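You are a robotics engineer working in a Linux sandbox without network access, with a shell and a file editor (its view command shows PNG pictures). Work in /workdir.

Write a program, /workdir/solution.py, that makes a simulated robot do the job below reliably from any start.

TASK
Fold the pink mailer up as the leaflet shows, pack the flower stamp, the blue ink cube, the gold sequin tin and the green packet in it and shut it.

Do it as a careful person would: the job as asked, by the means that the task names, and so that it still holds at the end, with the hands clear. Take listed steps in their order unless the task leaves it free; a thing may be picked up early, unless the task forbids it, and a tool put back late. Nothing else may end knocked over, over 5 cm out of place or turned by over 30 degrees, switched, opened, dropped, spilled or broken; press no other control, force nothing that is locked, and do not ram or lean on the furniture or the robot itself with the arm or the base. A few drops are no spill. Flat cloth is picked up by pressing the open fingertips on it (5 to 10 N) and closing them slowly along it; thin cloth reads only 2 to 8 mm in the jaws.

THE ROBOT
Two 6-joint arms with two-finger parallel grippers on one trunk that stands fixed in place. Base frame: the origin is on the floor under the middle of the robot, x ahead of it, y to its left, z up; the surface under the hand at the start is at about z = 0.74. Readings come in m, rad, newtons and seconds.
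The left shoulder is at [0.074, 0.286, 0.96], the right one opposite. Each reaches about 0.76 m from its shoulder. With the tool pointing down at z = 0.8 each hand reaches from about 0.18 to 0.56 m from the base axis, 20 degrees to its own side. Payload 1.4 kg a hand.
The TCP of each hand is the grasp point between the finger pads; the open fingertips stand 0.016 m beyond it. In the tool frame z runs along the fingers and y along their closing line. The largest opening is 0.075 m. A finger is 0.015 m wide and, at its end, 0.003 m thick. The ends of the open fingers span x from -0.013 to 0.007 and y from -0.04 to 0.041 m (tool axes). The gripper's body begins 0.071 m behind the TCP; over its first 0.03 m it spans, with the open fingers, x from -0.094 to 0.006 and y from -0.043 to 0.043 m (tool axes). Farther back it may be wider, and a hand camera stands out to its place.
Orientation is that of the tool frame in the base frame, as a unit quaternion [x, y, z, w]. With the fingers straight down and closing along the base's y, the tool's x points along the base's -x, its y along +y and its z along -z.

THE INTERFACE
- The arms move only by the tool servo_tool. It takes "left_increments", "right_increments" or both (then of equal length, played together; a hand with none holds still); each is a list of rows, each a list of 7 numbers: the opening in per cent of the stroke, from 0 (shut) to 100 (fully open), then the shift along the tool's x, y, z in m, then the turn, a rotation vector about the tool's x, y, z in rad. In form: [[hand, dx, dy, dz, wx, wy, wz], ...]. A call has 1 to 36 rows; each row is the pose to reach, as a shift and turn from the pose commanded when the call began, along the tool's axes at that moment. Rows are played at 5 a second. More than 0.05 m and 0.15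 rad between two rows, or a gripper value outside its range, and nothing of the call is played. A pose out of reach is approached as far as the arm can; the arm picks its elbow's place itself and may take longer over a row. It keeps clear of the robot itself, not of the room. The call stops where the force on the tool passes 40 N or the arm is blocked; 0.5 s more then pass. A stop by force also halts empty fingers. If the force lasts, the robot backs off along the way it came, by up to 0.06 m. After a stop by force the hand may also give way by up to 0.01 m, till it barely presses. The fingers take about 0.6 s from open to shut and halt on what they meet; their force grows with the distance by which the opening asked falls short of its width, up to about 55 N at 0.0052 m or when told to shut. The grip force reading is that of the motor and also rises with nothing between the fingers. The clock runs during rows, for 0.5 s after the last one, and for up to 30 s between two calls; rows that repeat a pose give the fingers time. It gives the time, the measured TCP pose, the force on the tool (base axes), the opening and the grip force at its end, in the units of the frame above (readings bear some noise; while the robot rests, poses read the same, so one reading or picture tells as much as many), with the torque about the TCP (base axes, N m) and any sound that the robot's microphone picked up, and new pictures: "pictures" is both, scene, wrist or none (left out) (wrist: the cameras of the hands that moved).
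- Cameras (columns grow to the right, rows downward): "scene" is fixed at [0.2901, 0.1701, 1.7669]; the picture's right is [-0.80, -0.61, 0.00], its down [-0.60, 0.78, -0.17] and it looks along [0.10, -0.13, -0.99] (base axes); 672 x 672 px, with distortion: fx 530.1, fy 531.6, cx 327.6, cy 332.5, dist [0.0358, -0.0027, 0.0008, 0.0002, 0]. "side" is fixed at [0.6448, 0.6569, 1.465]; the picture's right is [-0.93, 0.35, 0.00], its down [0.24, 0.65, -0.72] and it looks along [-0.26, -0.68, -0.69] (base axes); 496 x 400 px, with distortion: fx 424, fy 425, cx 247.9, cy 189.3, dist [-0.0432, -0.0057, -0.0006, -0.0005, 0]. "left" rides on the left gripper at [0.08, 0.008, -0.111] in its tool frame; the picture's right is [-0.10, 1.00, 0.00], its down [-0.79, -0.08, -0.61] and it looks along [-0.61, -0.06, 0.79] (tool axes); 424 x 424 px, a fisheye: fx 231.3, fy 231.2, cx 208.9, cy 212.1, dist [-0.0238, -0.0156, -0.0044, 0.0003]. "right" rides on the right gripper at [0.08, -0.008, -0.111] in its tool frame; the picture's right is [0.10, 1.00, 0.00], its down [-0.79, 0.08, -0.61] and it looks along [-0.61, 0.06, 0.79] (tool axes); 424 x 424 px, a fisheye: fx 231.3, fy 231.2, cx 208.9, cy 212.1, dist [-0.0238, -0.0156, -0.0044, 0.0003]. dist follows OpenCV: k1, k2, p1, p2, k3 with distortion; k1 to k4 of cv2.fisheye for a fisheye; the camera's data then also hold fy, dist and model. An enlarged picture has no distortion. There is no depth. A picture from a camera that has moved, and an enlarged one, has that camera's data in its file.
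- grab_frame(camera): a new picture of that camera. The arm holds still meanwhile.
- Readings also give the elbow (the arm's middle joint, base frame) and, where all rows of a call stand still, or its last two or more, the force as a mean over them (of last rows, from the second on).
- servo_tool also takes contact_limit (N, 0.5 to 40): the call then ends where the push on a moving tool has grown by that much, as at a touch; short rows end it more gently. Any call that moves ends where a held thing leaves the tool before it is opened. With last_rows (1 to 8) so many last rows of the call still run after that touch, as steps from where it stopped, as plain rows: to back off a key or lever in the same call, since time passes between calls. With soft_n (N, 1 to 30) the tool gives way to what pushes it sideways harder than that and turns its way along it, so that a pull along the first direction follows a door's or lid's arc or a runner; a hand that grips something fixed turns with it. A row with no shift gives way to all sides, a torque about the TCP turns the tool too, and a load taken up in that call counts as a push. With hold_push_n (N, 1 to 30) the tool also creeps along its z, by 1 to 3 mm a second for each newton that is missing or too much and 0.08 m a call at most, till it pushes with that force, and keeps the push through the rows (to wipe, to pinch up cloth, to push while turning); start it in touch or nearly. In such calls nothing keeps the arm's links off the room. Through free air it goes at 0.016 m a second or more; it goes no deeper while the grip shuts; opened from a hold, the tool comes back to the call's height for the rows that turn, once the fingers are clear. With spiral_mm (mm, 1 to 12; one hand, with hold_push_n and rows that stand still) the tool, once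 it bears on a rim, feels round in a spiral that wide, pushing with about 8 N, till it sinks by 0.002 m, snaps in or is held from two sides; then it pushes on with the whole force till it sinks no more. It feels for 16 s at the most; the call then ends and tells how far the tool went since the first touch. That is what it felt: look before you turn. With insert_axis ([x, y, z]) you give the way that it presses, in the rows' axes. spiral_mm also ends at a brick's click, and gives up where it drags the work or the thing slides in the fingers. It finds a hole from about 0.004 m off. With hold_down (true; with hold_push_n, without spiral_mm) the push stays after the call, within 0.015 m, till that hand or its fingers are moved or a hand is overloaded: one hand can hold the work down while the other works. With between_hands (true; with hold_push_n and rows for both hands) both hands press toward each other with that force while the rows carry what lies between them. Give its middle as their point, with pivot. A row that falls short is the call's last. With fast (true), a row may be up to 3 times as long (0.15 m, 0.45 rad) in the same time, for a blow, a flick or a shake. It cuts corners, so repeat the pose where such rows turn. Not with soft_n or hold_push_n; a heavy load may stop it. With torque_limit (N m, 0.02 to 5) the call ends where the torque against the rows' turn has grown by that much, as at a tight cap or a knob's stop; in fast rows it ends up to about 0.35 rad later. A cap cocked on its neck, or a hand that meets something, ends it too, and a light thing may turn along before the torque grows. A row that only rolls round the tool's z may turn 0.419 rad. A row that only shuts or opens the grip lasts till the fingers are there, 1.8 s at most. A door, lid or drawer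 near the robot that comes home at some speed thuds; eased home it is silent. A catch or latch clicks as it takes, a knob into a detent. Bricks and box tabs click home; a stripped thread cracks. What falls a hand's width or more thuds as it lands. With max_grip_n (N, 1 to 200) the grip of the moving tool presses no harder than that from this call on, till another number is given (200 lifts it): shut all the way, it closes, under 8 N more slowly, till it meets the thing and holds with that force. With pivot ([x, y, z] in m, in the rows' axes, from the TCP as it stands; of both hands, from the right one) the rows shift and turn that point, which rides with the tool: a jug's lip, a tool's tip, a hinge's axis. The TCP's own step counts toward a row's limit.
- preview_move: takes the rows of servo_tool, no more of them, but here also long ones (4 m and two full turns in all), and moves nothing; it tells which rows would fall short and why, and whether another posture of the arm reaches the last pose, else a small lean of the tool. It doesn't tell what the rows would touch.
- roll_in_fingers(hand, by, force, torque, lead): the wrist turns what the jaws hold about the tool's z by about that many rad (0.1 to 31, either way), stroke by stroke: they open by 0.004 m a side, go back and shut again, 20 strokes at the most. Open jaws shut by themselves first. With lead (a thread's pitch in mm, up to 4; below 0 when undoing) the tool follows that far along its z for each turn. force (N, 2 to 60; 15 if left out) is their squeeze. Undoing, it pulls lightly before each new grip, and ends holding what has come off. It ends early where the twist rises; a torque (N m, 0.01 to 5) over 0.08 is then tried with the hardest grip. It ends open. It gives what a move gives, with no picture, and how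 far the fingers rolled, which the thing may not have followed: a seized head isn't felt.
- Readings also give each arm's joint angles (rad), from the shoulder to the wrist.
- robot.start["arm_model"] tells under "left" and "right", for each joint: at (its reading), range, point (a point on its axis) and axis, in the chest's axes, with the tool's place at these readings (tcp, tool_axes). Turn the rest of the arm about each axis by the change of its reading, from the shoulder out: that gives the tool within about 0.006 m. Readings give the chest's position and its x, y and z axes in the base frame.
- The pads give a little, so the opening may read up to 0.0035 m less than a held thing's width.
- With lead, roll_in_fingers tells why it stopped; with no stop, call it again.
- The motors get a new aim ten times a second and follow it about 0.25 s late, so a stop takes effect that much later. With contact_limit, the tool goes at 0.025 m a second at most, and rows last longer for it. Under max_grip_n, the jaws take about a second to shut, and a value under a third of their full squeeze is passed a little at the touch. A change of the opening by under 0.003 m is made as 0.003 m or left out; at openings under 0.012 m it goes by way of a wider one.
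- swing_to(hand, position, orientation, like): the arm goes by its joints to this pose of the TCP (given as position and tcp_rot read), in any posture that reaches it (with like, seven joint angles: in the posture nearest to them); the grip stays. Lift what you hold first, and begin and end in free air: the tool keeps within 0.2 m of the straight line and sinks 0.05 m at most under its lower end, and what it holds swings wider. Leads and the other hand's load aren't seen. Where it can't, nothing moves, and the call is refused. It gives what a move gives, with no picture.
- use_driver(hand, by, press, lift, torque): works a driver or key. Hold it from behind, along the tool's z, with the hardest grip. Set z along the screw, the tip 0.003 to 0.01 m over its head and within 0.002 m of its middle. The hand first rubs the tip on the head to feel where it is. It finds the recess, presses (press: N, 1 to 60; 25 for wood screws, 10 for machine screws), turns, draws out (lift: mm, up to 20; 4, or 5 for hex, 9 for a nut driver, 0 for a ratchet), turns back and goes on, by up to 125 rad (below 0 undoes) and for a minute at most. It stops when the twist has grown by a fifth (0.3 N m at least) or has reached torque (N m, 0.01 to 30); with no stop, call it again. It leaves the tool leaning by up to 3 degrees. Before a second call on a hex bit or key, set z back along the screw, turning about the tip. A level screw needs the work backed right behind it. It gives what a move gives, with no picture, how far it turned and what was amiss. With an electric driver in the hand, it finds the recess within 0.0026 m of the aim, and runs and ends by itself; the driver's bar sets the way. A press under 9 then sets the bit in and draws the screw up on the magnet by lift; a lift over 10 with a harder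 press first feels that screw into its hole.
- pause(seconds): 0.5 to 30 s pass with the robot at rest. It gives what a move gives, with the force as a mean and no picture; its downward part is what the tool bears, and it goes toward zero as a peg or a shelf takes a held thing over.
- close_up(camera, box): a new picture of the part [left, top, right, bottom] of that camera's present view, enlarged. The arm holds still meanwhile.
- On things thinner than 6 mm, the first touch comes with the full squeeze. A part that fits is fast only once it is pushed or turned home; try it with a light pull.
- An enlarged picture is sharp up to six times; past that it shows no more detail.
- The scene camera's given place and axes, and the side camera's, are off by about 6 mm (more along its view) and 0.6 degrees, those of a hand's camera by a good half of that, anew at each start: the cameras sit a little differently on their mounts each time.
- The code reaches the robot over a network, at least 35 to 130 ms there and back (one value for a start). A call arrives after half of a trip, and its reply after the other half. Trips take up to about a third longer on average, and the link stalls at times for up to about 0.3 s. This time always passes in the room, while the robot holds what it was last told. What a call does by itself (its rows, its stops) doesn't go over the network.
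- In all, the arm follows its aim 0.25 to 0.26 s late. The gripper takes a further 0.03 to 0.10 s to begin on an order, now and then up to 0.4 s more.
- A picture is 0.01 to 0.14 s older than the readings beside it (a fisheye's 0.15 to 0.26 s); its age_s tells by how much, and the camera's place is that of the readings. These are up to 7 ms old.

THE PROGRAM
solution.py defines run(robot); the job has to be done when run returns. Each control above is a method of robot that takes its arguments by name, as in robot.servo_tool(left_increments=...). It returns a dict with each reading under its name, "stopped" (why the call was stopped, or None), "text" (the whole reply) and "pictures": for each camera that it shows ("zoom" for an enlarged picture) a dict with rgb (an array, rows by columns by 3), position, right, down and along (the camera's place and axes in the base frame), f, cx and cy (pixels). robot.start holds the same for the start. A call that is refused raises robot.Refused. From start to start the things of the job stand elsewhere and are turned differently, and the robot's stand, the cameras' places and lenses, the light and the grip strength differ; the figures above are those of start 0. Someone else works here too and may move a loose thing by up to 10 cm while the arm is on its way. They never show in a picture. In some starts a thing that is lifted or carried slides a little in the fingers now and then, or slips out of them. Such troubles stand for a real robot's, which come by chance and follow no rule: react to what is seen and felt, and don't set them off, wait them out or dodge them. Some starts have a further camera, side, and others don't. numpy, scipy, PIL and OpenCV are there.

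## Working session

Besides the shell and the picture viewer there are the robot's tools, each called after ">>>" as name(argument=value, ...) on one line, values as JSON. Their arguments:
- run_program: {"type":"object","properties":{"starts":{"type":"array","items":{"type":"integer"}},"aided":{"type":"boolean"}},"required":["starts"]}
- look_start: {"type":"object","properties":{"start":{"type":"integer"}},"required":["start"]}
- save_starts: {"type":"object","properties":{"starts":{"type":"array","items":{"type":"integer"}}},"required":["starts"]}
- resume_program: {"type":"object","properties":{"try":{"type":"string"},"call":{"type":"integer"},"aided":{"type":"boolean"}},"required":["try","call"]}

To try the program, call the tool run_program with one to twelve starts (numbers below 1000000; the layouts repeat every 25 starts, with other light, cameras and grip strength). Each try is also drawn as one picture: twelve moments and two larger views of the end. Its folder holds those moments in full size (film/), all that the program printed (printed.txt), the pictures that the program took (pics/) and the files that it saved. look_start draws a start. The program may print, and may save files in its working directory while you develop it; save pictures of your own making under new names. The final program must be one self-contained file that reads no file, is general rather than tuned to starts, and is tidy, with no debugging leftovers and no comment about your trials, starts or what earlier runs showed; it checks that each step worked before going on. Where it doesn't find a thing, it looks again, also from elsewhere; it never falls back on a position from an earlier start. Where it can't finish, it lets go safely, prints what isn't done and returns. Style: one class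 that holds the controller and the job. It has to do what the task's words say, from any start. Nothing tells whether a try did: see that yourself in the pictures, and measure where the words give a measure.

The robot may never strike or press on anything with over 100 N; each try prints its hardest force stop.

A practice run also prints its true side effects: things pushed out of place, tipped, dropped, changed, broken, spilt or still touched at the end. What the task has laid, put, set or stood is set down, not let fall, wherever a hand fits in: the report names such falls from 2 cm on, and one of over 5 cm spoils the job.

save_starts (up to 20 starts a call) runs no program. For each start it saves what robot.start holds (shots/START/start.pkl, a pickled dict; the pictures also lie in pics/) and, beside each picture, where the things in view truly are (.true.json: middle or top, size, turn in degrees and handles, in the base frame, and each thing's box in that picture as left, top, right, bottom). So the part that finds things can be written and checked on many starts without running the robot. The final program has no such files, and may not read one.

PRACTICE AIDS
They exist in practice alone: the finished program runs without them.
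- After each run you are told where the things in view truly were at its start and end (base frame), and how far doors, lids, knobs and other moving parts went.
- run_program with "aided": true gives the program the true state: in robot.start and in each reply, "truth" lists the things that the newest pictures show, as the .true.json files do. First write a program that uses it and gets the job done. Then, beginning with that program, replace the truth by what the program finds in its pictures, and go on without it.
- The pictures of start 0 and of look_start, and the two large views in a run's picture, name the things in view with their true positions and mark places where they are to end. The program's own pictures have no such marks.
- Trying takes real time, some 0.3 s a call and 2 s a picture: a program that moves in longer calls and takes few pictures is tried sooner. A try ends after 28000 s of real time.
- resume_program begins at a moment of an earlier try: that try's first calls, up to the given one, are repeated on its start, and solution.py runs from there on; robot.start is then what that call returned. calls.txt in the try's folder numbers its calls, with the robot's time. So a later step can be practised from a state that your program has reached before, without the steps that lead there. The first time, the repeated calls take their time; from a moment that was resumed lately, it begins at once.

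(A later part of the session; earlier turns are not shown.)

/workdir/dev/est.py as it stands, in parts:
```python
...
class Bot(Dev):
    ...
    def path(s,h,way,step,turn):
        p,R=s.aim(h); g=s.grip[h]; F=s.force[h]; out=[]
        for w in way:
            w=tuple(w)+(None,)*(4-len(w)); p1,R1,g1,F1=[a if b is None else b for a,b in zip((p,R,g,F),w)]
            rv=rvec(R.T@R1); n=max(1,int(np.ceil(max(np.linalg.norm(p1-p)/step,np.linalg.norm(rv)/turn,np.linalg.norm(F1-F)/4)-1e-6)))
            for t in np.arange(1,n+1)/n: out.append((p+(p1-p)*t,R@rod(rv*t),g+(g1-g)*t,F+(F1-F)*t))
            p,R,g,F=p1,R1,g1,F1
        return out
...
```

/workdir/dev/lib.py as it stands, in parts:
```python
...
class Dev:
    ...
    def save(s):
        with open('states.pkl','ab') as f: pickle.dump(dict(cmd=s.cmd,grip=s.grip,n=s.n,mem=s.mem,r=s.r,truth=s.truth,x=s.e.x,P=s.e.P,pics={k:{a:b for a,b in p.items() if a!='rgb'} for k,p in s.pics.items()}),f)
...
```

View /tmp/s8001.png

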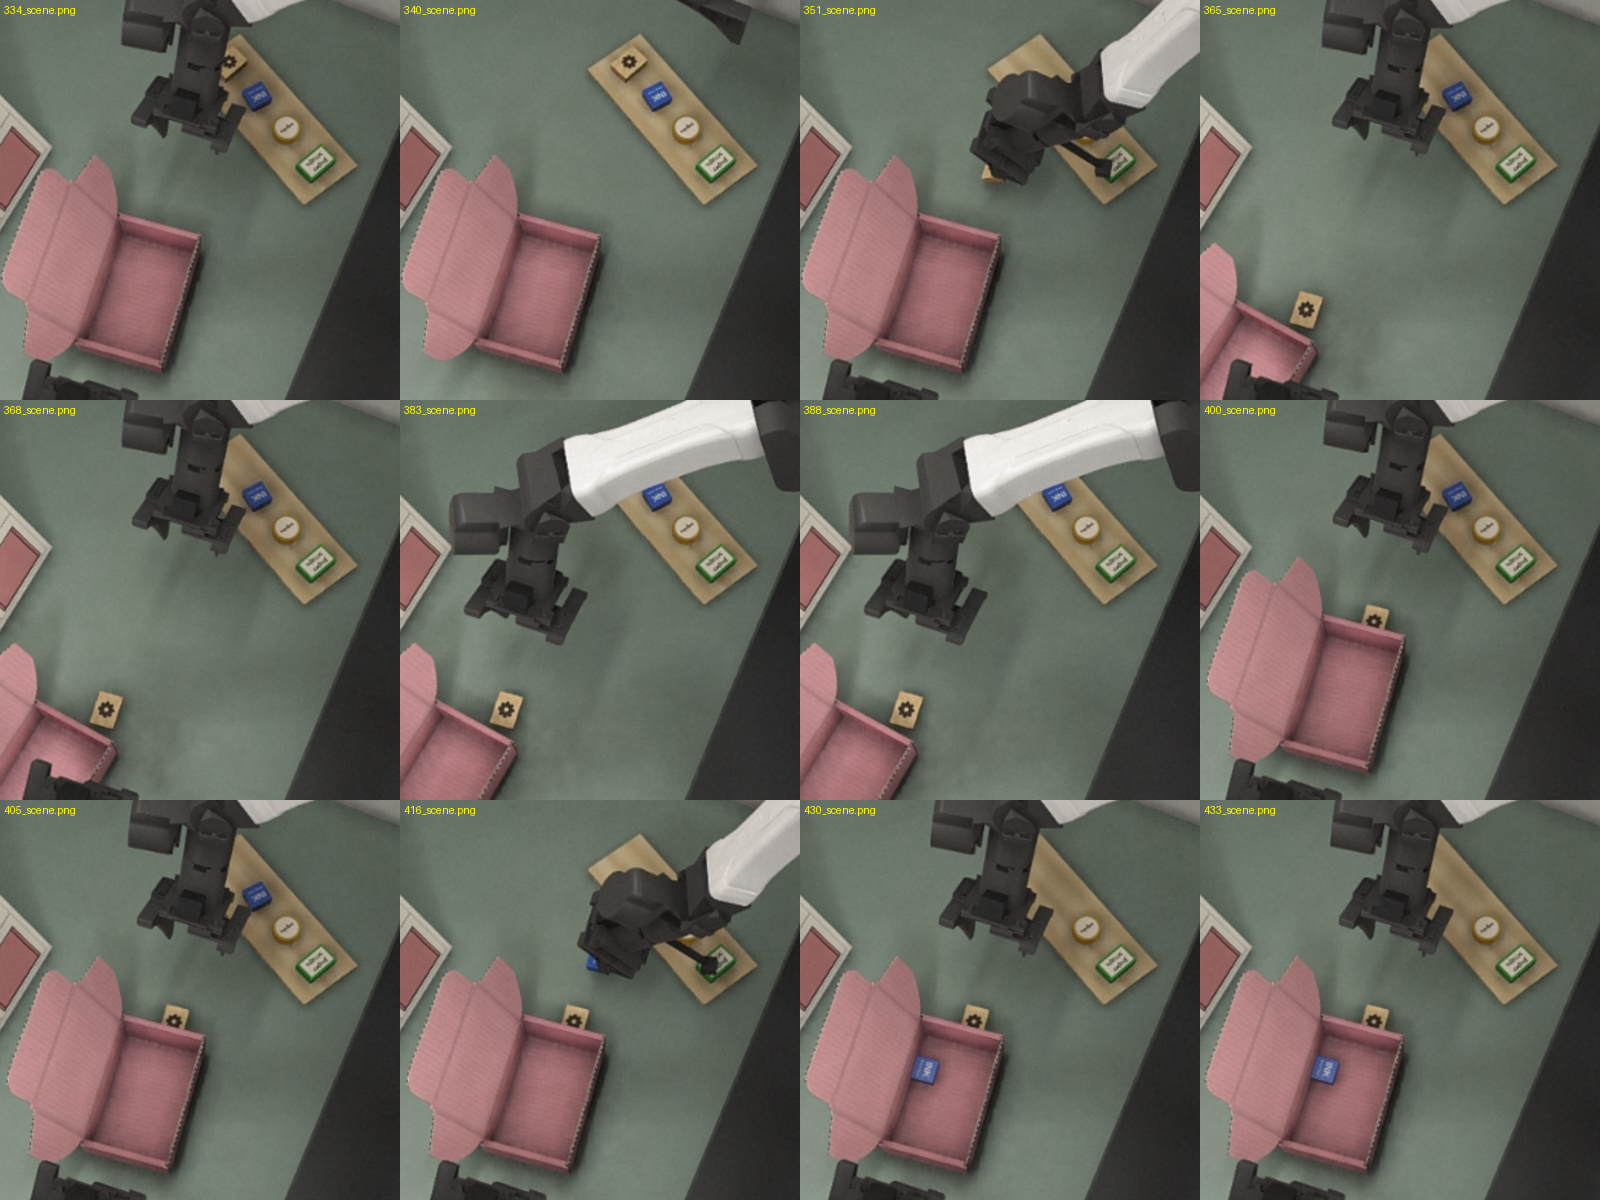

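```bash
cd /workdir && cat src/b_control.py
```

```text
class Packer:
    """Drives the two arms, keeps an estimate of them and of the mailer, and does the job."""

    def __init__(self, robot):
        self.robot = robot
        self.reading = dict(robot.start)
        chest = np.array(robot.start["chest position"])
        self.chains = {hand: arm_chain(robot.start["arm_model"][hand], chest) for hand in HANDS}
        self.state, self.covariance = first_estimate()
        self.joints, self.sent, self.pushes, self.astray = {}, {}, {}, set()
        self.gaps = {hand: FULL_GAP for hand in HANDS}
        self.spots = {hand: TIP for hand in HANDS}
        self.lose_command()
        self.clicks, self.swaying = 0, False
        self.locked = set()
        self.room = None
        self.places = {}
        self.goods = {}
        self.set_in = set()
        self.free_up_to = {}

    # ------------------------------------------------------------ readings

    def call(self, name, **arguments):
        try:
            reply = getattr(self.robot, name)(**arguments)
        except self.robot.Refused as refusal:
            raise RuntimeError(f"{name} was refused: {refusal}") from refusal
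        self.reading.update(reply)
        self.clicks += str(reply.get("heard")).count("click")
        self.swaying = name in ("servo_tool", "swing_to")
        return reply

    def read_joints(self, hand):
        return np.array(self.reading[f"{hand}_joint angles"], float)[MOVING_JOINTS]

    def read_pose(self, hand):
        return (1000 * np.array(self.reading[f"{hand}_position"]),
                Rotation.from_quat(self.reading[f"{hand}_tcp_rot"]).as_matrix())

    def gap(self, hand):
        return 1000 * self.reading[f"{hand}_finger_gap"]

    def borne(self, hand):
        """The upward force on a hand."""
        return self.reading[f"{hand}_contact_force"][2]

    # ----------------------------------------- where the hands truly stand

    def sag(self, hand, torques, state):
        arm = state[ARM_STATE[hand]:]
        return np.r_[0, arm[6:11]] + np.r_[0, arm[11:15] * torques, 0]

    def tool_pose(self, hand, joints, state=None, torques=None):
        """The true pose of a tool whose motors read these joints."""
        state = self.state if state is None else state
        chain, arm = self.chains[hand], state[ARM_STATE[hand]:]
        torques = weight_torques(chain, joints) if torques is None else torques
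        tcp, turn = forward(chain, joints + self.sag(hand, torques, state))[:2]
        mount = rotation(arm[3:6])
        return mount @ (tcp - chain.points[0]) + chain.points[0] + arm[:3], mount @ turn

    def solve(self, hand, place, turn, joints):
        """Motor angles that truly bring the hand's spot to a pose, and what is missed."""
        chain, arm = self.chains[hand], self.state[ARM_STATE[hand]:]
        back = rotation(arm[3:6]).T
        sag = self.sag(hand, weight_torques(chain, joints), self.state)
        place = back @ (place - chain.points[0] - arm[:3]) + chain.points[0]
        joints, short, askew = inverse(chain, place, back @ turn, joints + sag, sag, self.spots[hand])
        return joints - self.sag(hand, weight_torques(chain, joints - sag), self.state), short, askew

    def aim(self, hand):
        tcp, turn = self.tool_pose(hand, self.joints[hand])
        return tcp + turn @ self.spots[hand], turn

    def spot(self, hand):
        tcp, turn = self.tool_pose(hand, self.read_joints(hand))
        return tcp + turn @ self.spots[hand], turn

    def use(self, hand, spot):
        """Names the point of the tool that the next waypoints are for."""
        self.spots[hand] = MIRROR[hand] @ spot

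    def local(self, hand, point):
        origin, axes = self.box_pose()
        return (point - origin) @ axes @ MIRROR[hand]

    def in_base(self, hand, waypoint, pose=None):
        origin, axes = pose or self.box_pose()
        axes = axes @ MIRROR[hand]
        tip, turn, gap, push = waypoint
        return at(None if tip is None else origin + axes @ tip,
                  None if turn is None else axes @ turn @ MIRROR[hand] @ DOWN,
                  gap, None if push is None else axes @ push)

    def reaches(self, hand, place, turn, spare=15.0):
        """Whether a pose in the base frame is within easy reach, with the wrist clear of the trunk."""
        outward = Rz(bearing(place - self.chains[hand].points[0])) @ X
        easy = vec(np.radians(bearing(outward)), 0.7, 1.6, 0.9, 1.57, 0.0)
        _, short, askew = self.solve(hand, place + spare * outward, turn, easy)
        return short < 1 and askew < 0.5 and (place - 190 * turn[:, 2])[0] > 205

    def posture(self, hand, tips, turns):
        """The first of some turns with which the hand reaches all the tips."""
        for turn in turns:
            if all(self.reaches(hand, *self.in_base(hand, at(tip, turn))[:2]) for tip in tips):
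                return turn
        raise RuntimeError(f"the {hand} hand does not reach the mailer")

    # -------------------------------------------------------------- moving

    def lose_command(self):
        """Goes on from the readings where the commanded pose is not known."""
        for hand in HANDS:
            self.joints[hand], self.sent[hand] = self.read_joints(hand), self.read_pose(hand)
            self.pushes[hand] = NONE
            self.astray.add(hand)

    def regain_command(self, hand):
        """Makes the commanded pose known again. The hand must be in free air."""
        if hand in self.astray:
            tcp, turn = forward(self.chains[hand], self.joints[hand])[:2]
            self.call("swing_to", hand=hand, position=(tcp / 1000).tolist(),
                      orientation=Rotation.from_matrix(turn).as_quat().tolist())
            self.sent[hand] = tcp, turn
            self.astray.discard(hand)

    def interpolate(self, ways, step, swing):
        """Cuts the hands' ways into rows; the hands pass their waypoints together."""
        now = {hand: (*self.aim(hand), self.gaps[hand], self.pushes[hand]) for hand in ways}
        rows = {hand: [] for hand in ways}
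        for waypoints in itertools.zip_longest(*ways.values(), fillvalue=at()):
            goals = {hand: [old if new is None else new for old, new in zip(now[hand], waypoint)]
                     for hand, waypoint in zip(ways, waypoints)}
            changes = {hand: (goal[0] - now[hand][0], rotvec(now[hand][1].T @ goal[1]),
                              goal[2] - now[hand][2], goal[3] - now[hand][3]) for hand, goal in goals.items()}
            count = max(1, *(int(np.ceil(np.linalg.norm(part) / most - 1e-6)) for change in changes.values()
                             for part, most in zip(change, (step, np.radians(swing), FULL_GAP, 4.0))))
            for hand, (shift, twist, opening, force) in changes.items():
                tip, turn, gap, push = now[hand]
                rows[hand] += [(tip + t * shift, turn @ rotation(t * twist), gap + t * opening, push + t * force)
                               for t in np.arange(1, count + 1) / count]
            now = goals
        return rows

    def commands(self, hand, rows):
        """The pose to command for each row: the soft joints are led by what its force takes."""
        chain, joints, poses = self.chains[hand], self.joints[hand], []
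        for tip, turn, gap, push in rows:
            joints, short, askew = self.solve(hand, tip, turn, joints)
            if short > 4 or askew > 25:
                raise RuntimeError(f"a place is out of the {hand} hand's reach")
            tcp, tool, points, axes = forward(chain, joints)
            lead = np.cross(axes, tcp + tool @ self.spots[hand] - points) @ push / JOINT_STIFFNESS
            poses.append((*forward(chain, joints + lead)[:2], float(gap)))
        return poses, joints

    def play(self, poses, options):
        """Sends poses to the robot, with rows put in between where two lie far apart."""
        rows, last = {hand: [] for hand in poses}, dict(self.sent)
        for row in zip(*poses.values()):
            changes = {hand: (tcp - last[hand][0], rotvec(last[hand][1].T @ turn), gap)
                       for hand, (tcp, turn, gap) in zip(poses, row)}
            count = 1 + max(int(max(np.linalg.norm(shift) / 49, np.linalg.norm(twist) / 0.148))
                            for shift, twist, _ in changes.values())
            for hand, (shift, twist, gap) in changes.items():
                tcp, turn = last[hand]
                rows[hand] += [(tcp + t * shift, turn @ rotation(t * twist), gap)
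                               for t in np.arange(1, count + 1) / count]
                last[hand] = rows[hand][-1][:2]
        for first in range(0, len(next(iter(rows.values()))), 36):
            increments = {}
            for hand in rows:
                origin, axes = self.sent[hand]
                increments[f"{hand}_increments"] = [
                    np.r_[np.clip(100 * gap / FULL_GAP, 0, 100), (tcp - origin) @ axes / 1000,
                          rotvec(axes.T @ turn)].tolist()
                    for tcp, turn, gap in rows[hand][first:first + 36]]
            reply = self.call("servo_tool", **increments, **options)
            if reply["stopped"] and "left the tool" in reply["stopped"]:
                done = first + int(re.search(r"row (\d+)", reply["stopped"]).group(1)) - 1
                self.astray.update(rows)
                self.sent.update({hand: self.read_pose(hand) for hand in rows})
                return self.play({hand: rows[hand][done:] for hand in rows}, options)
            if reply["stopped"] or "out of reach" in reply["text"]:
                self.lose_command()
                raise RuntimeError(reply["stopped"] or "a pose was out of reach")
            self.sent.update({hand: rows[hand][first:first + 36][-1][:2] for hand in rows})

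    def travel(self, ways, step=25.0, swing=6.3, dwell=0, grip=None):
        """Moves hands through waypoints in the base frame."""
        rows = self.interpolate(ways, step, swing)
        plans = {hand: self.commands(hand, rows[hand]) for hand in rows}
        for hand in rows:
            self.joints[hand], self.gaps[hand], self.pushes[hand] = plans[hand][1], *rows[hand][-1][2:]
        self.play({hand: poses + poses[-1:] * dwell for hand, (poses, _) in plans.items()},
                  {} if grip is None else {"max_grip_n": grip})

    def together(self, ways, **options):
        self.travel({hand: [self.in_base(hand, waypoint) for waypoint in way] for hand, way in ways.items()}, **options)

    def go(self, hand, *way, **options):
        self.together({hand: way}, **options)

    def wait(self, seconds):
        self.call("pause", seconds=seconds)
```

```bash
cd /workdir && python3 - <<'E'
from PIL import Image, ImageDraw
d='runs/145_start8001/pics/'
W=Image.new('RGB',(3*530,2*530))
items=[('344_right.png',None),('353_right.png',None),('352_left.png',None),('351_scene.png',(270,170,400,300)),('418_right.png',None),('417_left.png',None)]
for i,(f,c) in enumerate(items):
    im=Image.open(d+f).convert('RGB')
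    if c: im=im.crop(c)
    im=im.resize((530,530),Image.BICUBIC)
    ImageDraw.Draw(im).text((4,4),f,fill=(255,255,0))
    W.paste(im,((i%3)*530,(i//3)*530))
W.save('/tmp/h8001.png')
E
cat runs/145_start8001/pics/353_right.json; echo; cat runs/145_start8001/pics/418_right.json
```

```text
{"position": [0.2743, -0.1755, 0.837], "right": [-0.2114, 0.9736, -0.0852], "down": [0.133, 0.115, 0.9844], "along": [0.9683, 0.1967, -0.1538], "f": 231.3, "cx": 208.9, "cy": 212.1, "fy": 231.2, "dist": [-0.0238, -0.0156, -0.0044, 0.0003], "model": "fisheye", "age_s": 0.239}
{"position": [0.2682, -0.1833, 0.836], "right": [-0.2224, 0.971, -0.0873], "down": [0.1408, 0.1206, 0.9827], "along": [0.9648, 0.2062, -0.1636], "f": 231.3, "cx": 208.9, "cy": 212.1, "fy": 231.2, "dist": [-0.0238, -0.0156, -0.0044, 0.0003], "model": "fisheye", "age_s": 0.229}
```

View /tmp/h8001.png

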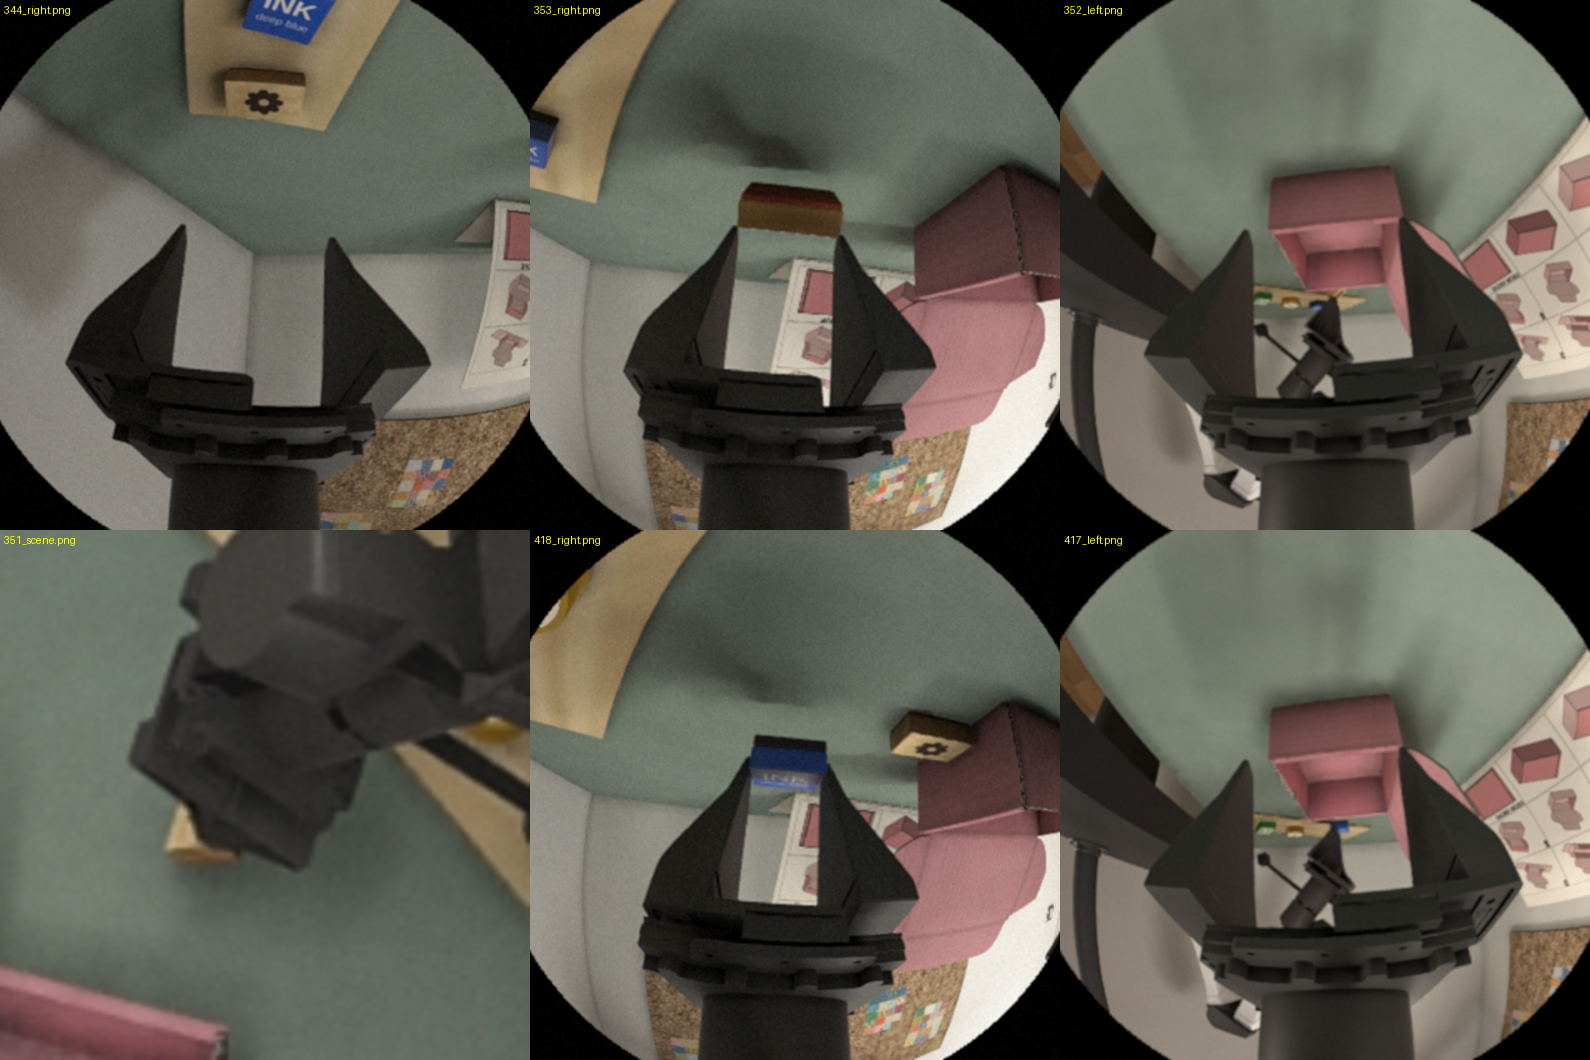

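```bash
cd /workdir && sed -n 1,260p src/d_fold.py
```

```text
    # ------------------------------------------------------- common actions

    def rest(self, *hands):
        """Takes hands to the mailer's sides, from where their cameras see it."""
        x, y, _ = self.box_place()
        pose = table_pose(np.clip(x, 380, 430), np.clip(y, 60, 200), 5)
        for hand in hands:
            self.use(hand, TIP)
        self.travel({hand: [self.in_base(hand, at((-10, 200, 130), Rz(-90) @ Ry(-30), FULL_GAP, NONE), pose)]
                     for hand in hands}, step=40, swing=8, grip=200)
        for hand in hands:
            self.regain_command(hand)

    def release(self, hand, back=50.0):
        """Opens a hand a little and draws it back along its fingers."""
        gap = min(FULL_GAP, max(self.gap(hand) + 6, 32.0))
        self.travel({hand: [at(push=NONE), at(gap=gap)]}, dwell=2, grip=200)
        self.withdraw(hand, back)

    def withdraw(self, hand, back):
        tip, turn = self.aim(hand)
        self.travel({hand: [at(push=NONE), at(tip - back * turn[:, 2])]})

    def let_go(self):
        """Clears both hands, the one that holds the mailer down last."""
        for hand in sorted(HANDS, key=lambda hand: -self.pushes[hand][2]):
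            for action in (self.release, self.rise, self.rest):
                try:
                    action(hand)
                except RuntimeError as trouble:
                    print(f"While letting go: {trouble}.")

    def rise(self, hand, height=115.0):
        tip = self.aim(hand)[0]
        self.travel({hand: [at(push=NONE), at(tip + Z * max(0.0, TABLE + height - tip[2]))]})

    def pinch(self, hand, way, grip, least=0.8, most=6.0):
        """Shuts a hand at the end of a way and checks what it holds."""
        self.go(hand, *way, at(gap=0), dwell=4, grip=grip)
        self.check_grip(hand, least, most)

    def tighten(self, hand, grip):
        """Grips card harder; where the squeeze does not rise, the fingers take hold anew."""
        self.go(hand, at(gap=0), dwell=2, grip=grip)
        if self.reading[f"{hand}_grasp_force"] < 0.6 * grip:
            self.go(hand, at(gap=6), dwell=2)
            self.pinch(hand, [], grip)

    def check_grip(self, hand, least=0.8, most=6.0):
        if not least < self.gap(hand) < most:
            raise RuntimeError(f"the {hand} hand does not hold the card")

    def check_way(self, hand, most=17.0):
        if np.linalg.norm(self.spot(hand)[0] - self.aim(hand)[0]) > most:
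            raise RuntimeError(f"the {hand} hand is held up")

    def bear_on(self, hand, place, turn, gap, force):
        """Stands a hand's fingertips on the mailer and leans on it."""
        self.use(hand, HEEL)
        self.go(hand, at(place + 30 * Z, turn, gap), at(place + 8 * Z))
        self.lean(hand, place, force)

    def lean(self, hand, place, force, way=-Z):
        push = 0.35 * force
        self.go(hand, at(place), at(push=push * way), step=5)
        for _ in range(4):
            lacking = force - self.borne(hand)
            if lacking < 0.17 * force:
                return
            push += min(8.0, 0.55 * lacking)
            self.go(hand, at(push=push * way))

    def slide(self, hands, place, drag=0.0):
        """Moves the mailer along the table with hands that hold it or bear on it."""
        start, (origin, axes) = self.box_place(), self.box_pose()
        change = np.r_[place[:2] - start[:2], wrapped(place[2] - start[2])]
        ways = {}
        for hand in hands:
            tip, turn = self.aim(hand)
            poses = [table_pose(*(start + t * change)) for t in sweep(0, 1, 0.125)[1:]]
            way = [(shift + spin @ axes.T @ (tip - origin), spin @ axes.T @ turn) for shift, spin in poses]
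            course = way[-1][0] - tip
            push = self.pushes[hand] + drag * course / (np.linalg.norm(course) + 2)
            ways[hand] = [at(*pose, push=push) for pose in way]
        self.travel(ways, step=12, swing=3, dwell=2)
        self.assume_place(place)

    def off_place(self, name):
        return np.linalg.norm((self.box_place() - self.places[name]) * (1.5, 1, 3))

    def best_place(self, wanted, options, footprint, start=None):
        """The option nearest the wanted place where a footprint, also on its way from start, is clear."""
        def cost(place):
            way = [place] if start is None else [start + t * (place - start) for t in (0.4, 0.7, 1.0)]
            rooms = [self.clearance(stop, footprint) for stop in way]
            overlap = sum(max(0.0, -room) for room in rooms)
            return np.linalg.norm((place - wanted) * (1.5, 1, 2)) + 12 * max(0.0, 15 - min(rooms)) + 6 * overlap

        return min(map(np.array, options), key=cost)

    # --------------------------------------------------------- first steps

    def survey(self):
        """Finds the blank, learns how arms and cameras truly sit, and chooses where to work."""
        self.travel({hand: [ASIDE[hand]] for hand in HANDS}, step=45, swing=8)
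        for hand in HANDS:
            self.regain_command(hand)
        self.state, self.covariance = first_estimate()
        scene = self.picture("scene")
        self.assume_place(vec(400, 100, 0))
        self.assume_place(self.search_box(scene, sweep(-180, 176, 4)), 30)
        self.state, self.covariance, _ = self.fit([scene], (10, 6, 4, 3, 3))
        self.map_room(scene)
        x, y, _ = self.box_place()
        middle = vec(np.clip(x + 30, 370, 450), np.clip(y, 60, 160), TABLE + 110)
        for number, (lean, pitch, roll) in enumerate([(10, 10, 0), (10, 35, 60), (30, 20, -60), (-10, 30, 0)]):
            ways = {}
            for hand, mirror in MIRROR.items():
                tip = middle + mirror @ (170 * Y)
                facing = Rz(bearing(tip - self.chains[hand].points[0]))
                ways[hand] = [at(tip, facing @ mirror @ Rx(-lean) @ Ry(-pitch) @ Rz(-roll) @ mirror @ DOWN)]
            self.travel(ways, step=40, swing=8, dwell=1)
            if number == 0:
                for hand in HANDS:
                    self.fit_fingers(hand)
            pictures = [self.picture(camera) for camera in ("scene",) + HANDS]
            self.follow_box(pictures[:1], 1.0)
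            self.state, self.covariance, share = self.fit(pictures, (30, 30, 20, 14, 10, 6, 4, 3, 3))
            if share < 0.5:
                raise RuntimeError("the blank does not look as expected")
        self.choose_places()

    def choose_places(self):
        """Places to lay the blank, to fold its walls and to pack it, clear of the other things."""
        def rims(*names):
            return np.vstack([PANELS[name].rim for name in PANELS if name.endswith(names)])

        def patch(xs, ys):
            return np.array([(x, y, 0) for x in sweep(*xs, 15) for y in sweep(*ys, 15)])

        def in_reach(place):
            origin, axes = table_pose(*place)
            return np.linalg.norm((origin + axes @ vec(150, -50, 0) - self.chains["right"].points[0])[:2]) < 650

        sides, ys = rims("back_ear", "inner"), sweep(110, 190, 10)
        folding = np.vstack([sides, patch((-30, 20), (-262, 262)), patch((60, 185), (-140, 140))])
        fold = self.best_place(vec(410, 120, 7), itertools.product(sweep(400, 410, 5), ys, (7, 10)), folding)
        flat = np.vstack([sides, rims("tuck", "wing"), patch((150, 260), (140, 200))])
        options = filter(in_reach, itertools.product(sweep(325, 375, 10), ys, sweep(4, 20, 4)))
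        self.places = {
            "fold": fold,
            "flat": self.best_place(vec(365, fold[1], 8), options, flat, self.box_place()),
            "pack": self.best_place(vec(405, 60, 8), [(405, y, 8) for y in sweep(60, 90, 10)],
                                    patch((-65, 65), (-105, 105)))}

    def lay_out(self):
        """Slides the flat blank to its place under two fingertips."""
        place = self.places["flat"]
        for _ in range(4):
            now = self.box_place()
            if self.off_place("flat") < 24:
                return
            spot = min((vec(0, 150, 3), vec(90, 125, 3), vec(190, 105, 3)),
                       key=lambda spot: abs((now[0] + place[0]) / 2 + spot[0] - 440))
            turns = {}
            for hand in HANDS:
                self.use(hand, TIP)
                ends = [self.in_base(hand, at(spot), table_pose(*end))[0] for end in (now, place)]
                far = max(np.linalg.norm((end - self.chains[hand].points[0])[:2]) for end in ends)
                facing = Rz(bearing(sum(ends) / 2 - self.chains[hand].points[0]) - (now[2] + place[2]) / 2)
                turns[hand] = Rx(-8) @ MIRROR[hand] @ facing @ MIRROR[hand] @ Ry(-np.interp(far, (400, 650), (0, 44)))
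            self.together({hand: [at(spot + 60 * Z, turns[hand], 0)] for hand in HANDS}, step=40, swing=8, dwell=1)
            self.look()
            if np.linalg.norm(self.box_place() - now) > 12:
                continue
            self.together({hand: [at(spot + 9 * Z)] for hand in HANDS})
            self.together({hand: [at(spot), at(push=-7 * Z)] for hand in HANDS}, step=5, dwell=1)
            self.slide(HANDS, place, 3.5)
            self.together({hand: [at(push=NONE), at(spot + 90 * Z, gap=FULL_GAP)] for hand in HANDS}, dwell=1)
            self.look()
        raise RuntimeError("the blank does not stay under the fingers")

    # ---------------------------------------------------- front and back wall

    def raise_wing(self, force):
        """Pushes the left wing up by its edge, while the right hand bears on the lid."""
        hinge, length, gap = WING_HINGE + 192 * X, 53.1, 41.0
        edge = hinge + length * Y
        self.use("left", pad_corner(Rx(-9) @ Ry(-12), Y, gap))
        turn = self.posture("left", (edge, hinge + 60 * Z), (Rx(-9) @ Ry(-pitch) for pitch in sweep(12, 40, 4)))
        self.go("left", at(edge + vec(0, 25, 45), turn, gap), dwell=1)
        self.look()
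        self.go("left", at(edge + vec(0, 5, 8)))
        self.go("left", at(edge + vec(0, 4, -2.5)), step=5, dwell=1)
        bearing_down, ramp = self.pushes["right"][2] * Z, (0.25, 0.5, 0.75, 1)
        self.together({"left": [at(edge + vec(0, 4 - 4 * t, -2.5), push=-t * (force * Y + 6 * Z)) for t in ramp],
                       "right": [at(push=bearing_down - 0.4 * t * force * Y) for t in ramp]}, dwell=1)
        self.go("left", *(at(arc(hinge, Y, a, length, 1.5) + 3 * Z,
                             push=-arc(NONE, Y, a, force) - max(0, 6 - 0.6 * a) * Z) for a in sweep(5, 60, 5)), step=4)
        clear = arc(hinge, Y, 45, length + 12)
        self.together({"left": [at(clear, push=NONE), at(clear + vec(5, 40, 0))], "right": [at(push=bearing_down)]},
                      step=15, dwell=1)
        self.look(left_wing=(0, 48))

    def wing_grip(self, back=0.0, lid=0.0, wing=None, lift=0.0, push=None, gap=None, away=0.0):
        """The waypoint that holds the left wing; lift tips the blank up about its front wall."""
        high = np.interp(lift, (32, 70), (0, 1))
        wing = np.interp(back, (10, 90), (40, 2)) - 18 * high if wing is None else wing
        turn, shift = panel_pose("left_wing", back=back, lid=lid, left_wing=wing)
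        tip = FRONT_HINGE + Ry(-lift) @ (turn @ (WING_HINGE + vec(204, 43, 0)) + shift - FRONT_HINGE)
        turn = Ry(-lift) @ turn @ Rx(-90) @ Ry(np.interp(back, (5, 90), (-12, 52)) + 35 * high)
        return at(tip + away * turn[:, 2], turn, gap, push)

    def take_flat_wing(self):
        """Gets a handle on the flat blank."""
        self.lay_out()
        place = vec(150, 50, 3)
        facing = bearing(self.local("right", self.chains["right"].points[0]) - place) + 180
        self.use("right", HEEL)
        self.bear_on("right", place, self.posture("right", (place, place + 40 * Z), (
            Rz(facing) @ Ry(-pitch) for pitch in sweep(8, 48, 4))), FULL_GAP, 24)
        for force in (9, 11, 13):
            if self.angle("left_wing") < 13:
                self.raise_wing(force)
        if self.angle("left_wing") < 13:
            raise RuntimeError("the wing does not come up")
        turn, gap = self.wing_grip()[1], np.interp(self.angle("left_wing"), (13, 48), (30, 66))
        self.use("left", pad_corner(turn, Y, gap))
        self.go("left", at((196, 160, 45), turn, gap), at((196, 152, 5)))
        self.go("left", at((196, 120, 5)), step=10)
        self.use("left", PAD)
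        self.go("left", self.wing_grip(gap=9), step=8)
        self.pinch("left", [], 14)
        self.assume_angles({"left_wing": 38})

    def take_raised_wing(self):
        angles = [self.angle(name) for name in ("back", "lid", "left_wing")]
        self.use("left", PAD)
        self.go("left", self.wing_grip(*angles, gap=50, away=75), self.wing_grip(*angles))
        self.pinch("left", [], 14)

    def crease_front(self):
        """Tips the blank up over its front wall, which then stands off the table."""
        from_trunk = np.clip(self.box_place()[2] - 6, 0, 20)
        self.rise("right", 60)
        self.bear_on("right", vec(-95, 15 + from_trunk / 3, 3), Rz(from_trunk) @ Rx(-25) @ Rz(-90), 37, 24)
        self.go("left", *(self.wing_grip(min(5, a / 6), lift=a) for a in sweep(6, 70, 7)), step=20)
        self.go("left", *(self.wing_grip(5, lift=a) for a in (60, 50, 40, 32)), step=30)
        self.rise("right", 55)
        self.use("right", HEEL)
        self.together({"left": [self.wing_grip(5, lift=a) for a in (20, 10, 0)],
                       "right": [at((-85, 30, 75)), at((-50, 60, 90)), at((-5, 75, 90), Rz(-90) @ Ry(-42), 40)]},
                      step=20, dwell=1)
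        self.check_grip("left")
        self.look(front=(0, 48))
        if self.angle("front") < 18:
            raise RuntimeError("the front wall does not stay off the table")

    def raise_back(self):
```

```bash
cd /workdir && for r in 145_start8003 145_start7012 143_start7001; do echo == $r; awk '$1<135' runs/$r/calls.txt | awk '{printf "%s:%s:%s ", $1,$2,substr($4,1,2)}'; echo; ls runs/$r/pics | grep scene.png | awk -F_ '$1<160{printf "%s ",$1}'; echo; done; sed -n 260,330p src/d_fold.py
```

```text
== 145_start8003
1:1.8:se 2:2.6:sw 3:3.4:sw 4:4.7:pa 5:4.8:gr 6:8.4:se 7:9.8:pa 8:9.9:cl 9:10.0:cl 10:10.1:gr 11:10.2:gr 12:10.3:gr 13:13.4:se 14:14.8:pa 15:14.9:gr 16:15.0:gr 17:15.1:gr 18:19.9:se 19:21.3:pa 20:21.3:gr 21:21.4:gr 22:21.5:gr 23:25.1:se 24:26.5:pa 25:26.6:gr 26:26.7:gr 27:26.7:gr 28:30.4:se 29:31.8:pa 30:31.8:gr 31:38.4:gr 32:40.4:gr 33:42.6:se 34:46.1:se 35:47.4:pa 36:47.5:gr 37:54.1:se 38:55.5:pa 39:55.5:gr 40:55.6:gr 41:55.7:gr 42:57.5:se 43:59.1:se 44:63.0:se 45:64.6:se 46:65.8:se 47:67.2:se 48:70.3:se 49:71.2:sw 50:72.7:se 51:73.9:se 52:75.3:se 53:76.9:se 54:77.7:sw 55:79.0:pa 56:79.1:gr 57:79.2:gr 58:79.3:gr 59:83.0:se 60:84.3:pa 61:84.4:gr 62:84.5:gr 63:84.6:gr 64:86.4:se 65:88.0:se 66:90.6:se 67:92.6:se 68:94.0:pa 69:94.0:gr 70:94.1:gr 71:94.2:gr 72:96.7:se 73:98.2:se 74:99.2:se 75:101.0:se 76:102.4:pa 77:102.4:gr 78:102.5:gr 79:102.6:gr 80:104.2:se 81:105.6:se 82:107.2:se 83:112.8:se 84:114.8:se 85:116.1:pa 86:116.2:gr 87:116.3:gr 88:116.4:gr 89:119.7:se 90:121.1:se 91:122.4:se 92:124.1:se 93:126.1:se 94:129.0:se 95:130.6:se 96:131.7:se 97:132.4:se 98:137.5:se 99:139.7:se 100:141.8:se 101:144.7:se 102:146.1:pa 103:146.1:gr 104:146.2:gr 105:146.3:gr 106:148.6:se 107:150.2:se 108:151.1:se 109:151.9:se 110:156.4:se 111:158.0:se 112:159.2:se 113:160.1:se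 114:161.3:se 115:162.1:sw 116:163.7:se 117:164.9:se 118:166.5:se 119:167.8:se 120:168.6:sw 121:170.0:pa 122:170.1:gr 123:170.2:gr 124:170.3:gr 125:176.2:se 126:180.6:se 127:183.0:se 128:184.6:se 129:185.6:se 130:186.4:se 131:189.8:se 132:192.6:se 133:194.1:se 134:196.8:se 
000 005 011 016 022 028 034 042 046 066 072 081 090 100 121 142 
== 145_start7012
1:2.2:se 2:3.0:sw 3:3.7:sw 4:5.1:pa 5:5.1:gr 6:8.3:se 7:9.7:pa 8:9.7:cl 9:9.8:cl 10:9.8:gr 11:9.9:gr 12:10.0:gr 13:13.2:se 14:14.5:pa 15:14.6:gr 16:14.7:gr 17:14.7:gr 18:19.6:se 19:20.9:pa 20:21.0:gr 21:21.1:gr 22:21.1:gr 23:24.7:se 24:26.1:pa 25:26.1:gr 26:26.2:gr 27:26.3:gr 28:29.6:se 29:31.0:pa 30:31.0:gr 31:37.5:gr 32:40.6:gr 33:43.9:se 34:47.2:se 35:48.6:pa 36:48.6:gr 37:56.2:se 38:57.5:pa 39:57.6:gr 40:57.6:gr 41:57.7:gr 42:59.5:se 43:61.1:se 44:65.3:se 45:67.4:se 46:68.7:pa 47:68.8:gr 48:68.8:gr 49:68.9:gr 50:71.9:se 51:73.5:se 52:74.4:se 53:76.8:se 54:78.1:pa 55:78.2:gr 56:78.3:gr 57:78.3:gr 58:79.9:se 59:81.2:se 60:82.8:se 61:88.4:se 62:90.4:se 63:91.7:pa 64:91.7:gr 65:91.8:gr 66:91.9:gr 67:95.2:se 68:96.5:se 69:97.3:se 70:99.0:se 71:101.0:se 72:104.0:se 73:105.5:se 74:106.5:se 75:111.5:se 76:113.6:se 77:115.5:se 78:118.1:se 79:119.5:pa 80:119.5:gr 81:119.6:gr 82:119.7:gr 83:121.9:se 84:123.4:se 85:124.4:se 86:129.1:se 87:131.8:se 88:133.2:se 89:135.8:se 90:137.1:se 91:139.3:se 92:140.7:pa 93:140.7:gr 94:140.8:gr 95:140.8:gr 96:142.9:se 97:144.4:se 98:145.4:se 99:146.1:se 100:150.5:se 101:151.7:se 102:153.4:se 103:154.4:se 104:155.3:se 105:156.3:se 106:157.3:se 107:158.9:se 108:160.1:se 109:161.0:se 110:161.9:se 111:162.7:sw 112:164.1:se 113:165.2:se 114:166.6:se 115:167.3:se 116:168.1:sw 117:169.4:pa 118:169.4:gr 119:169.5:gr 120:169.6:gr 121:174.2:se 122:179.1:se 123:180.5:se 124:181.8:pa 125:181.9:gr 126:181.9:gr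 127:182.0:gr 128:184.2:se 129:185.8:se 130:186.7:se 131:187.5:se 132:191.3:se 133:192.4:se 134:194.2:se 
000 006 011 016 022 028 033 041 045 054 063 073 093 108 136 144 
== 143_start7001
1:2.4:se 2:3.2:sw 3:4.0:sw 4:5.4:pa 5:5.5:gr 6:8.7:se 7:10.1:pa 8:10.2:cl 9:10.3:cl 10:10.4:gr 11:10.5:gr 12:10.6:gr 13:13.7:se 14:15.0:pa 15:15.2:gr 16:15.3:gr 17:15.4:gr 18:20.1:se 19:21.5:pa 20:21.6:gr 21:21.7:gr 22:21.8:gr 23:25.3:se 24:26.6:pa 25:26.7:gr 26:26.9:gr 27:26.9:gr 28:30.3:se 29:31.7:pa 30:31.8:gr 31:36.8:gr 32:38.4:gr 33:40.3:se 34:43.8:se 35:45.1:pa 36:45.2:gr 37:50.7:se 38:52.0:pa 39:52.1:gr 40:52.2:gr 41:52.3:gr 42:54.0:se 43:55.6:se 44:59.9:se 45:61.9:se 46:63.2:pa 47:63.3:gr 48:63.4:gr 49:63.5:gr 50:65.8:se 51:67.4:se 52:68.4:se 53:70.2:se 54:71.6:pa 55:71.7:gr 56:71.8:gr 57:71.9:gr 58:73.3:se 59:74.7:se 60:76.3:se 61:81.9:se 62:83.9:se 63:85.3:pa 64:85.4:gr 65:85.5:gr 66:85.6:gr 67:88.7:se 68:90.2:se 69:91.5:se 70:93.3:se 71:95.1:se 72:98.1:se 73:99.7:se 74:100.5:se 75:105.5:se 76:107.7:se 77:109.5:se 78:112.1:se 79:113.5:pa 80:113.6:gr 81:113.7:gr 82:113.8:gr 83:115.8:se 84:117.5:se 85:118.5:se 86:119.3:se 87:124.0:se 88:126.8:se 89:128.3:se 90:130.9:se 91:132.3:se 92:134.6:se 93:135.9:pa 94:136.0:gr 95:136.1:gr 96:136.2:gr 97:138.2:se 98:139.7:se 99:140.7:se 100:141.5:se 101:145.9:se 102:147.2:se 103:148.9:se 104:149.9:se 105:150.9:se 106:151.9:se 107:152.9:se 108:160.5:pa 109:164.7:se 110:165.8:se 111:167.4:se 112:168.6:se 113:169.6:se 114:170.8:se 115:171.6:sw 116:173.0:se 117:174.2:se 118:175.6:se 119:176.4:se 120:177.2:sw 121:178.6:pa 122:178.7:gr 123:178.8:gr 124:178.8:gr 125:183.2:se 126:187.6:se 127:189.0:se 128:190.3:pa 129:190.4:gr 130:190.5:gr 131:190.6:gr 132:192.6:se 133:194.2:se 134:195.2:se 
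000 006 011 016 022 028 033 041 045 054 063 073 093 109 141 149 
    def raise_back(self):
        """Bends the back wall half up and takes the blank to the folding place."""
        self.bear_on("right", vec(-5, 42, 3), Rz(-90) @ Ry(-42), 8, 24)
        self.go("left", *(self.wing_grip(b, push=Ry(-b) @ Z * b / 70)
                          for b in sweep(self.angle("back") + 10, 90, 10)), step=20)
        self.go("left", *(self.wing_grip(b, push=NONE) for b in sweep(80, 48, 11)), step=20)
        self.assume_angles({"back": 47, "lid": 0, "left_wing": 26})
        self.check_grip("left")
        self.go("right", at(push=-2 * Z))
        self.slide(HANDS, self.places["fold"])
        self.rise("right", 60)

    def back_by_grip(self):
        """The back wall's angle, told by where the left hand holds the lid while it leans back."""
        x, _, z = self.local("left", self.spot("left")[0]) - BACK_HINGE
        wall, lid, span = 63.2, 79.3, np.hypot(x, z)
        return bearing((x, z)) + np.degrees(np.arccos(min(1.0, (wall ** 2 + span ** 2 - lid ** 2) / (2 * wall * span))))

    def fold_back(self):
        """Folds the back wall far over by the left wing, so that it springs back to upright."""
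        if self.angle("back") < 14:
            self.take_flat_wing()
        else:
            self.take_raised_wing()
        if self.angle("front") < 18:
            self.crease_front()
        if self.angle("back") < 40 or self.off_place("fold") > 40:
            self.raise_back()
        self.use("right", HEEL)
        self.go("right", at((0, 205, 70), Rz(-90) @ Ry(-30), FULL_GAP), dwell=1)
        self.look(back=(30, 90))
        self.bear_on("right", vec(0, 212, 3), Rz(-90) @ Ry(-30), FULL_GAP, 27)
        self.go("left", *(self.wing_grip(b, push=Ry(-b) @ Z * b / 70)
                          for b in sweep(self.angle("back"), 130, 10)), step=20)
        self.tighten("left", 45)
        way = [(136, -12), (141, -26), (144, -38)]
        self.go("left", *(self.wing_grip(*angles, push=-8 * Z) for angles in way), step=8)
        for back in sweep(147, 175, 4):
            self.go("left", self.wing_grip(back, 100 - back, push=-10 * Z), dwell=1)
            if self.back_by_grip() > 154.5 or self.borne("left") > 27:
                break
        self.wait(7)
        self.check_grip("left")
        way = [(135, -35, 2), (118, -8, -10), (100, 12, -20), (90, 22, -28), (90, 22, -28), (85, 10, -12), (82, 0, 0)]
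        self.go("left", *(self.wing_grip(*angles, push=NONE) for angles in way), step=20)
        self.release("left")
        self.rise("right")
        self.rest(*HANDS)
        self.assume_angles({"back": 88, "lid": -19, "left_wing": 3, "left_back_ear": -32, "right_back_ear": -32}, 8)
        self.look(back=(60, 100), lid=(-36, 8))
        if self.angle("back") < 86.5:
            raise RuntimeError("the back wall does not stand")

    def fold_front(self):
        """Pushes the front wall far over, so that it springs back to upright."""
        hinge, turn, gap = FRONT_HINGE + 48 * Y, Rx(-33) @ Ry(-18) @ Rz(-90), 30.0

        def behind(angle, force):
            return at(arc(hinge, -X, angle, np.interp(angle, (20, 70), (56, 54)), 1.5) + 3 * Z,
                      push=Ry(angle) @ Z * force * np.interp(angle, (20, 60, 135), (0, 2, 3.5)))

        self.use("right", HEEL)
        self.together({"left": [at((-60, 150, 140), turn, gap)], "right": [at((10, 100, 110), Rz(-90) @ Ry(-42), 8)]})
        self.bear_on("right", vec(16, 42, 3), Rz(-90) @ Ry(-42), 8, 24)
        self.use("left", pad_corner(turn, -X, gap))
        start = self.angle("front")
        under = arc(hinge, -X, start, 62.8, 1.5) + vec(3, 0, -12)
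        self.go("left", at(under + vec(-22, 0, 30)), at(under - 16 * X))
        self.go("left", at(under), step=6)
        self.go("left", *(behind(a, 1) for a in sweep(start - 5, 142, 9)), step=10, dwell=1)
        for far in sweep(147, 171, 4):
```

```bash
cd /workdir && python3 - <<'E'
from PIL import Image, ImageDraw
import glob,os
d='runs/145_start8003/pics/'
fs=[f for f in sorted(glob.glob(d+'*_scene.png'))][4:16]
W=Image.new('RGB',(4*380,3*380))
for i,f in enumerate(fs):
    im=Image.open(f).convert('RGB').resize((380,380),Image.BICUBIC)
    ImageDraw.Draw(im).text((4,4),os.path.basename(f),fill=(255,255,0))
    W.paste(im,((i%4)*380,(i//4)*380))
W.save('/tmp/s8003.png')
E
```

```text
(no output)
```

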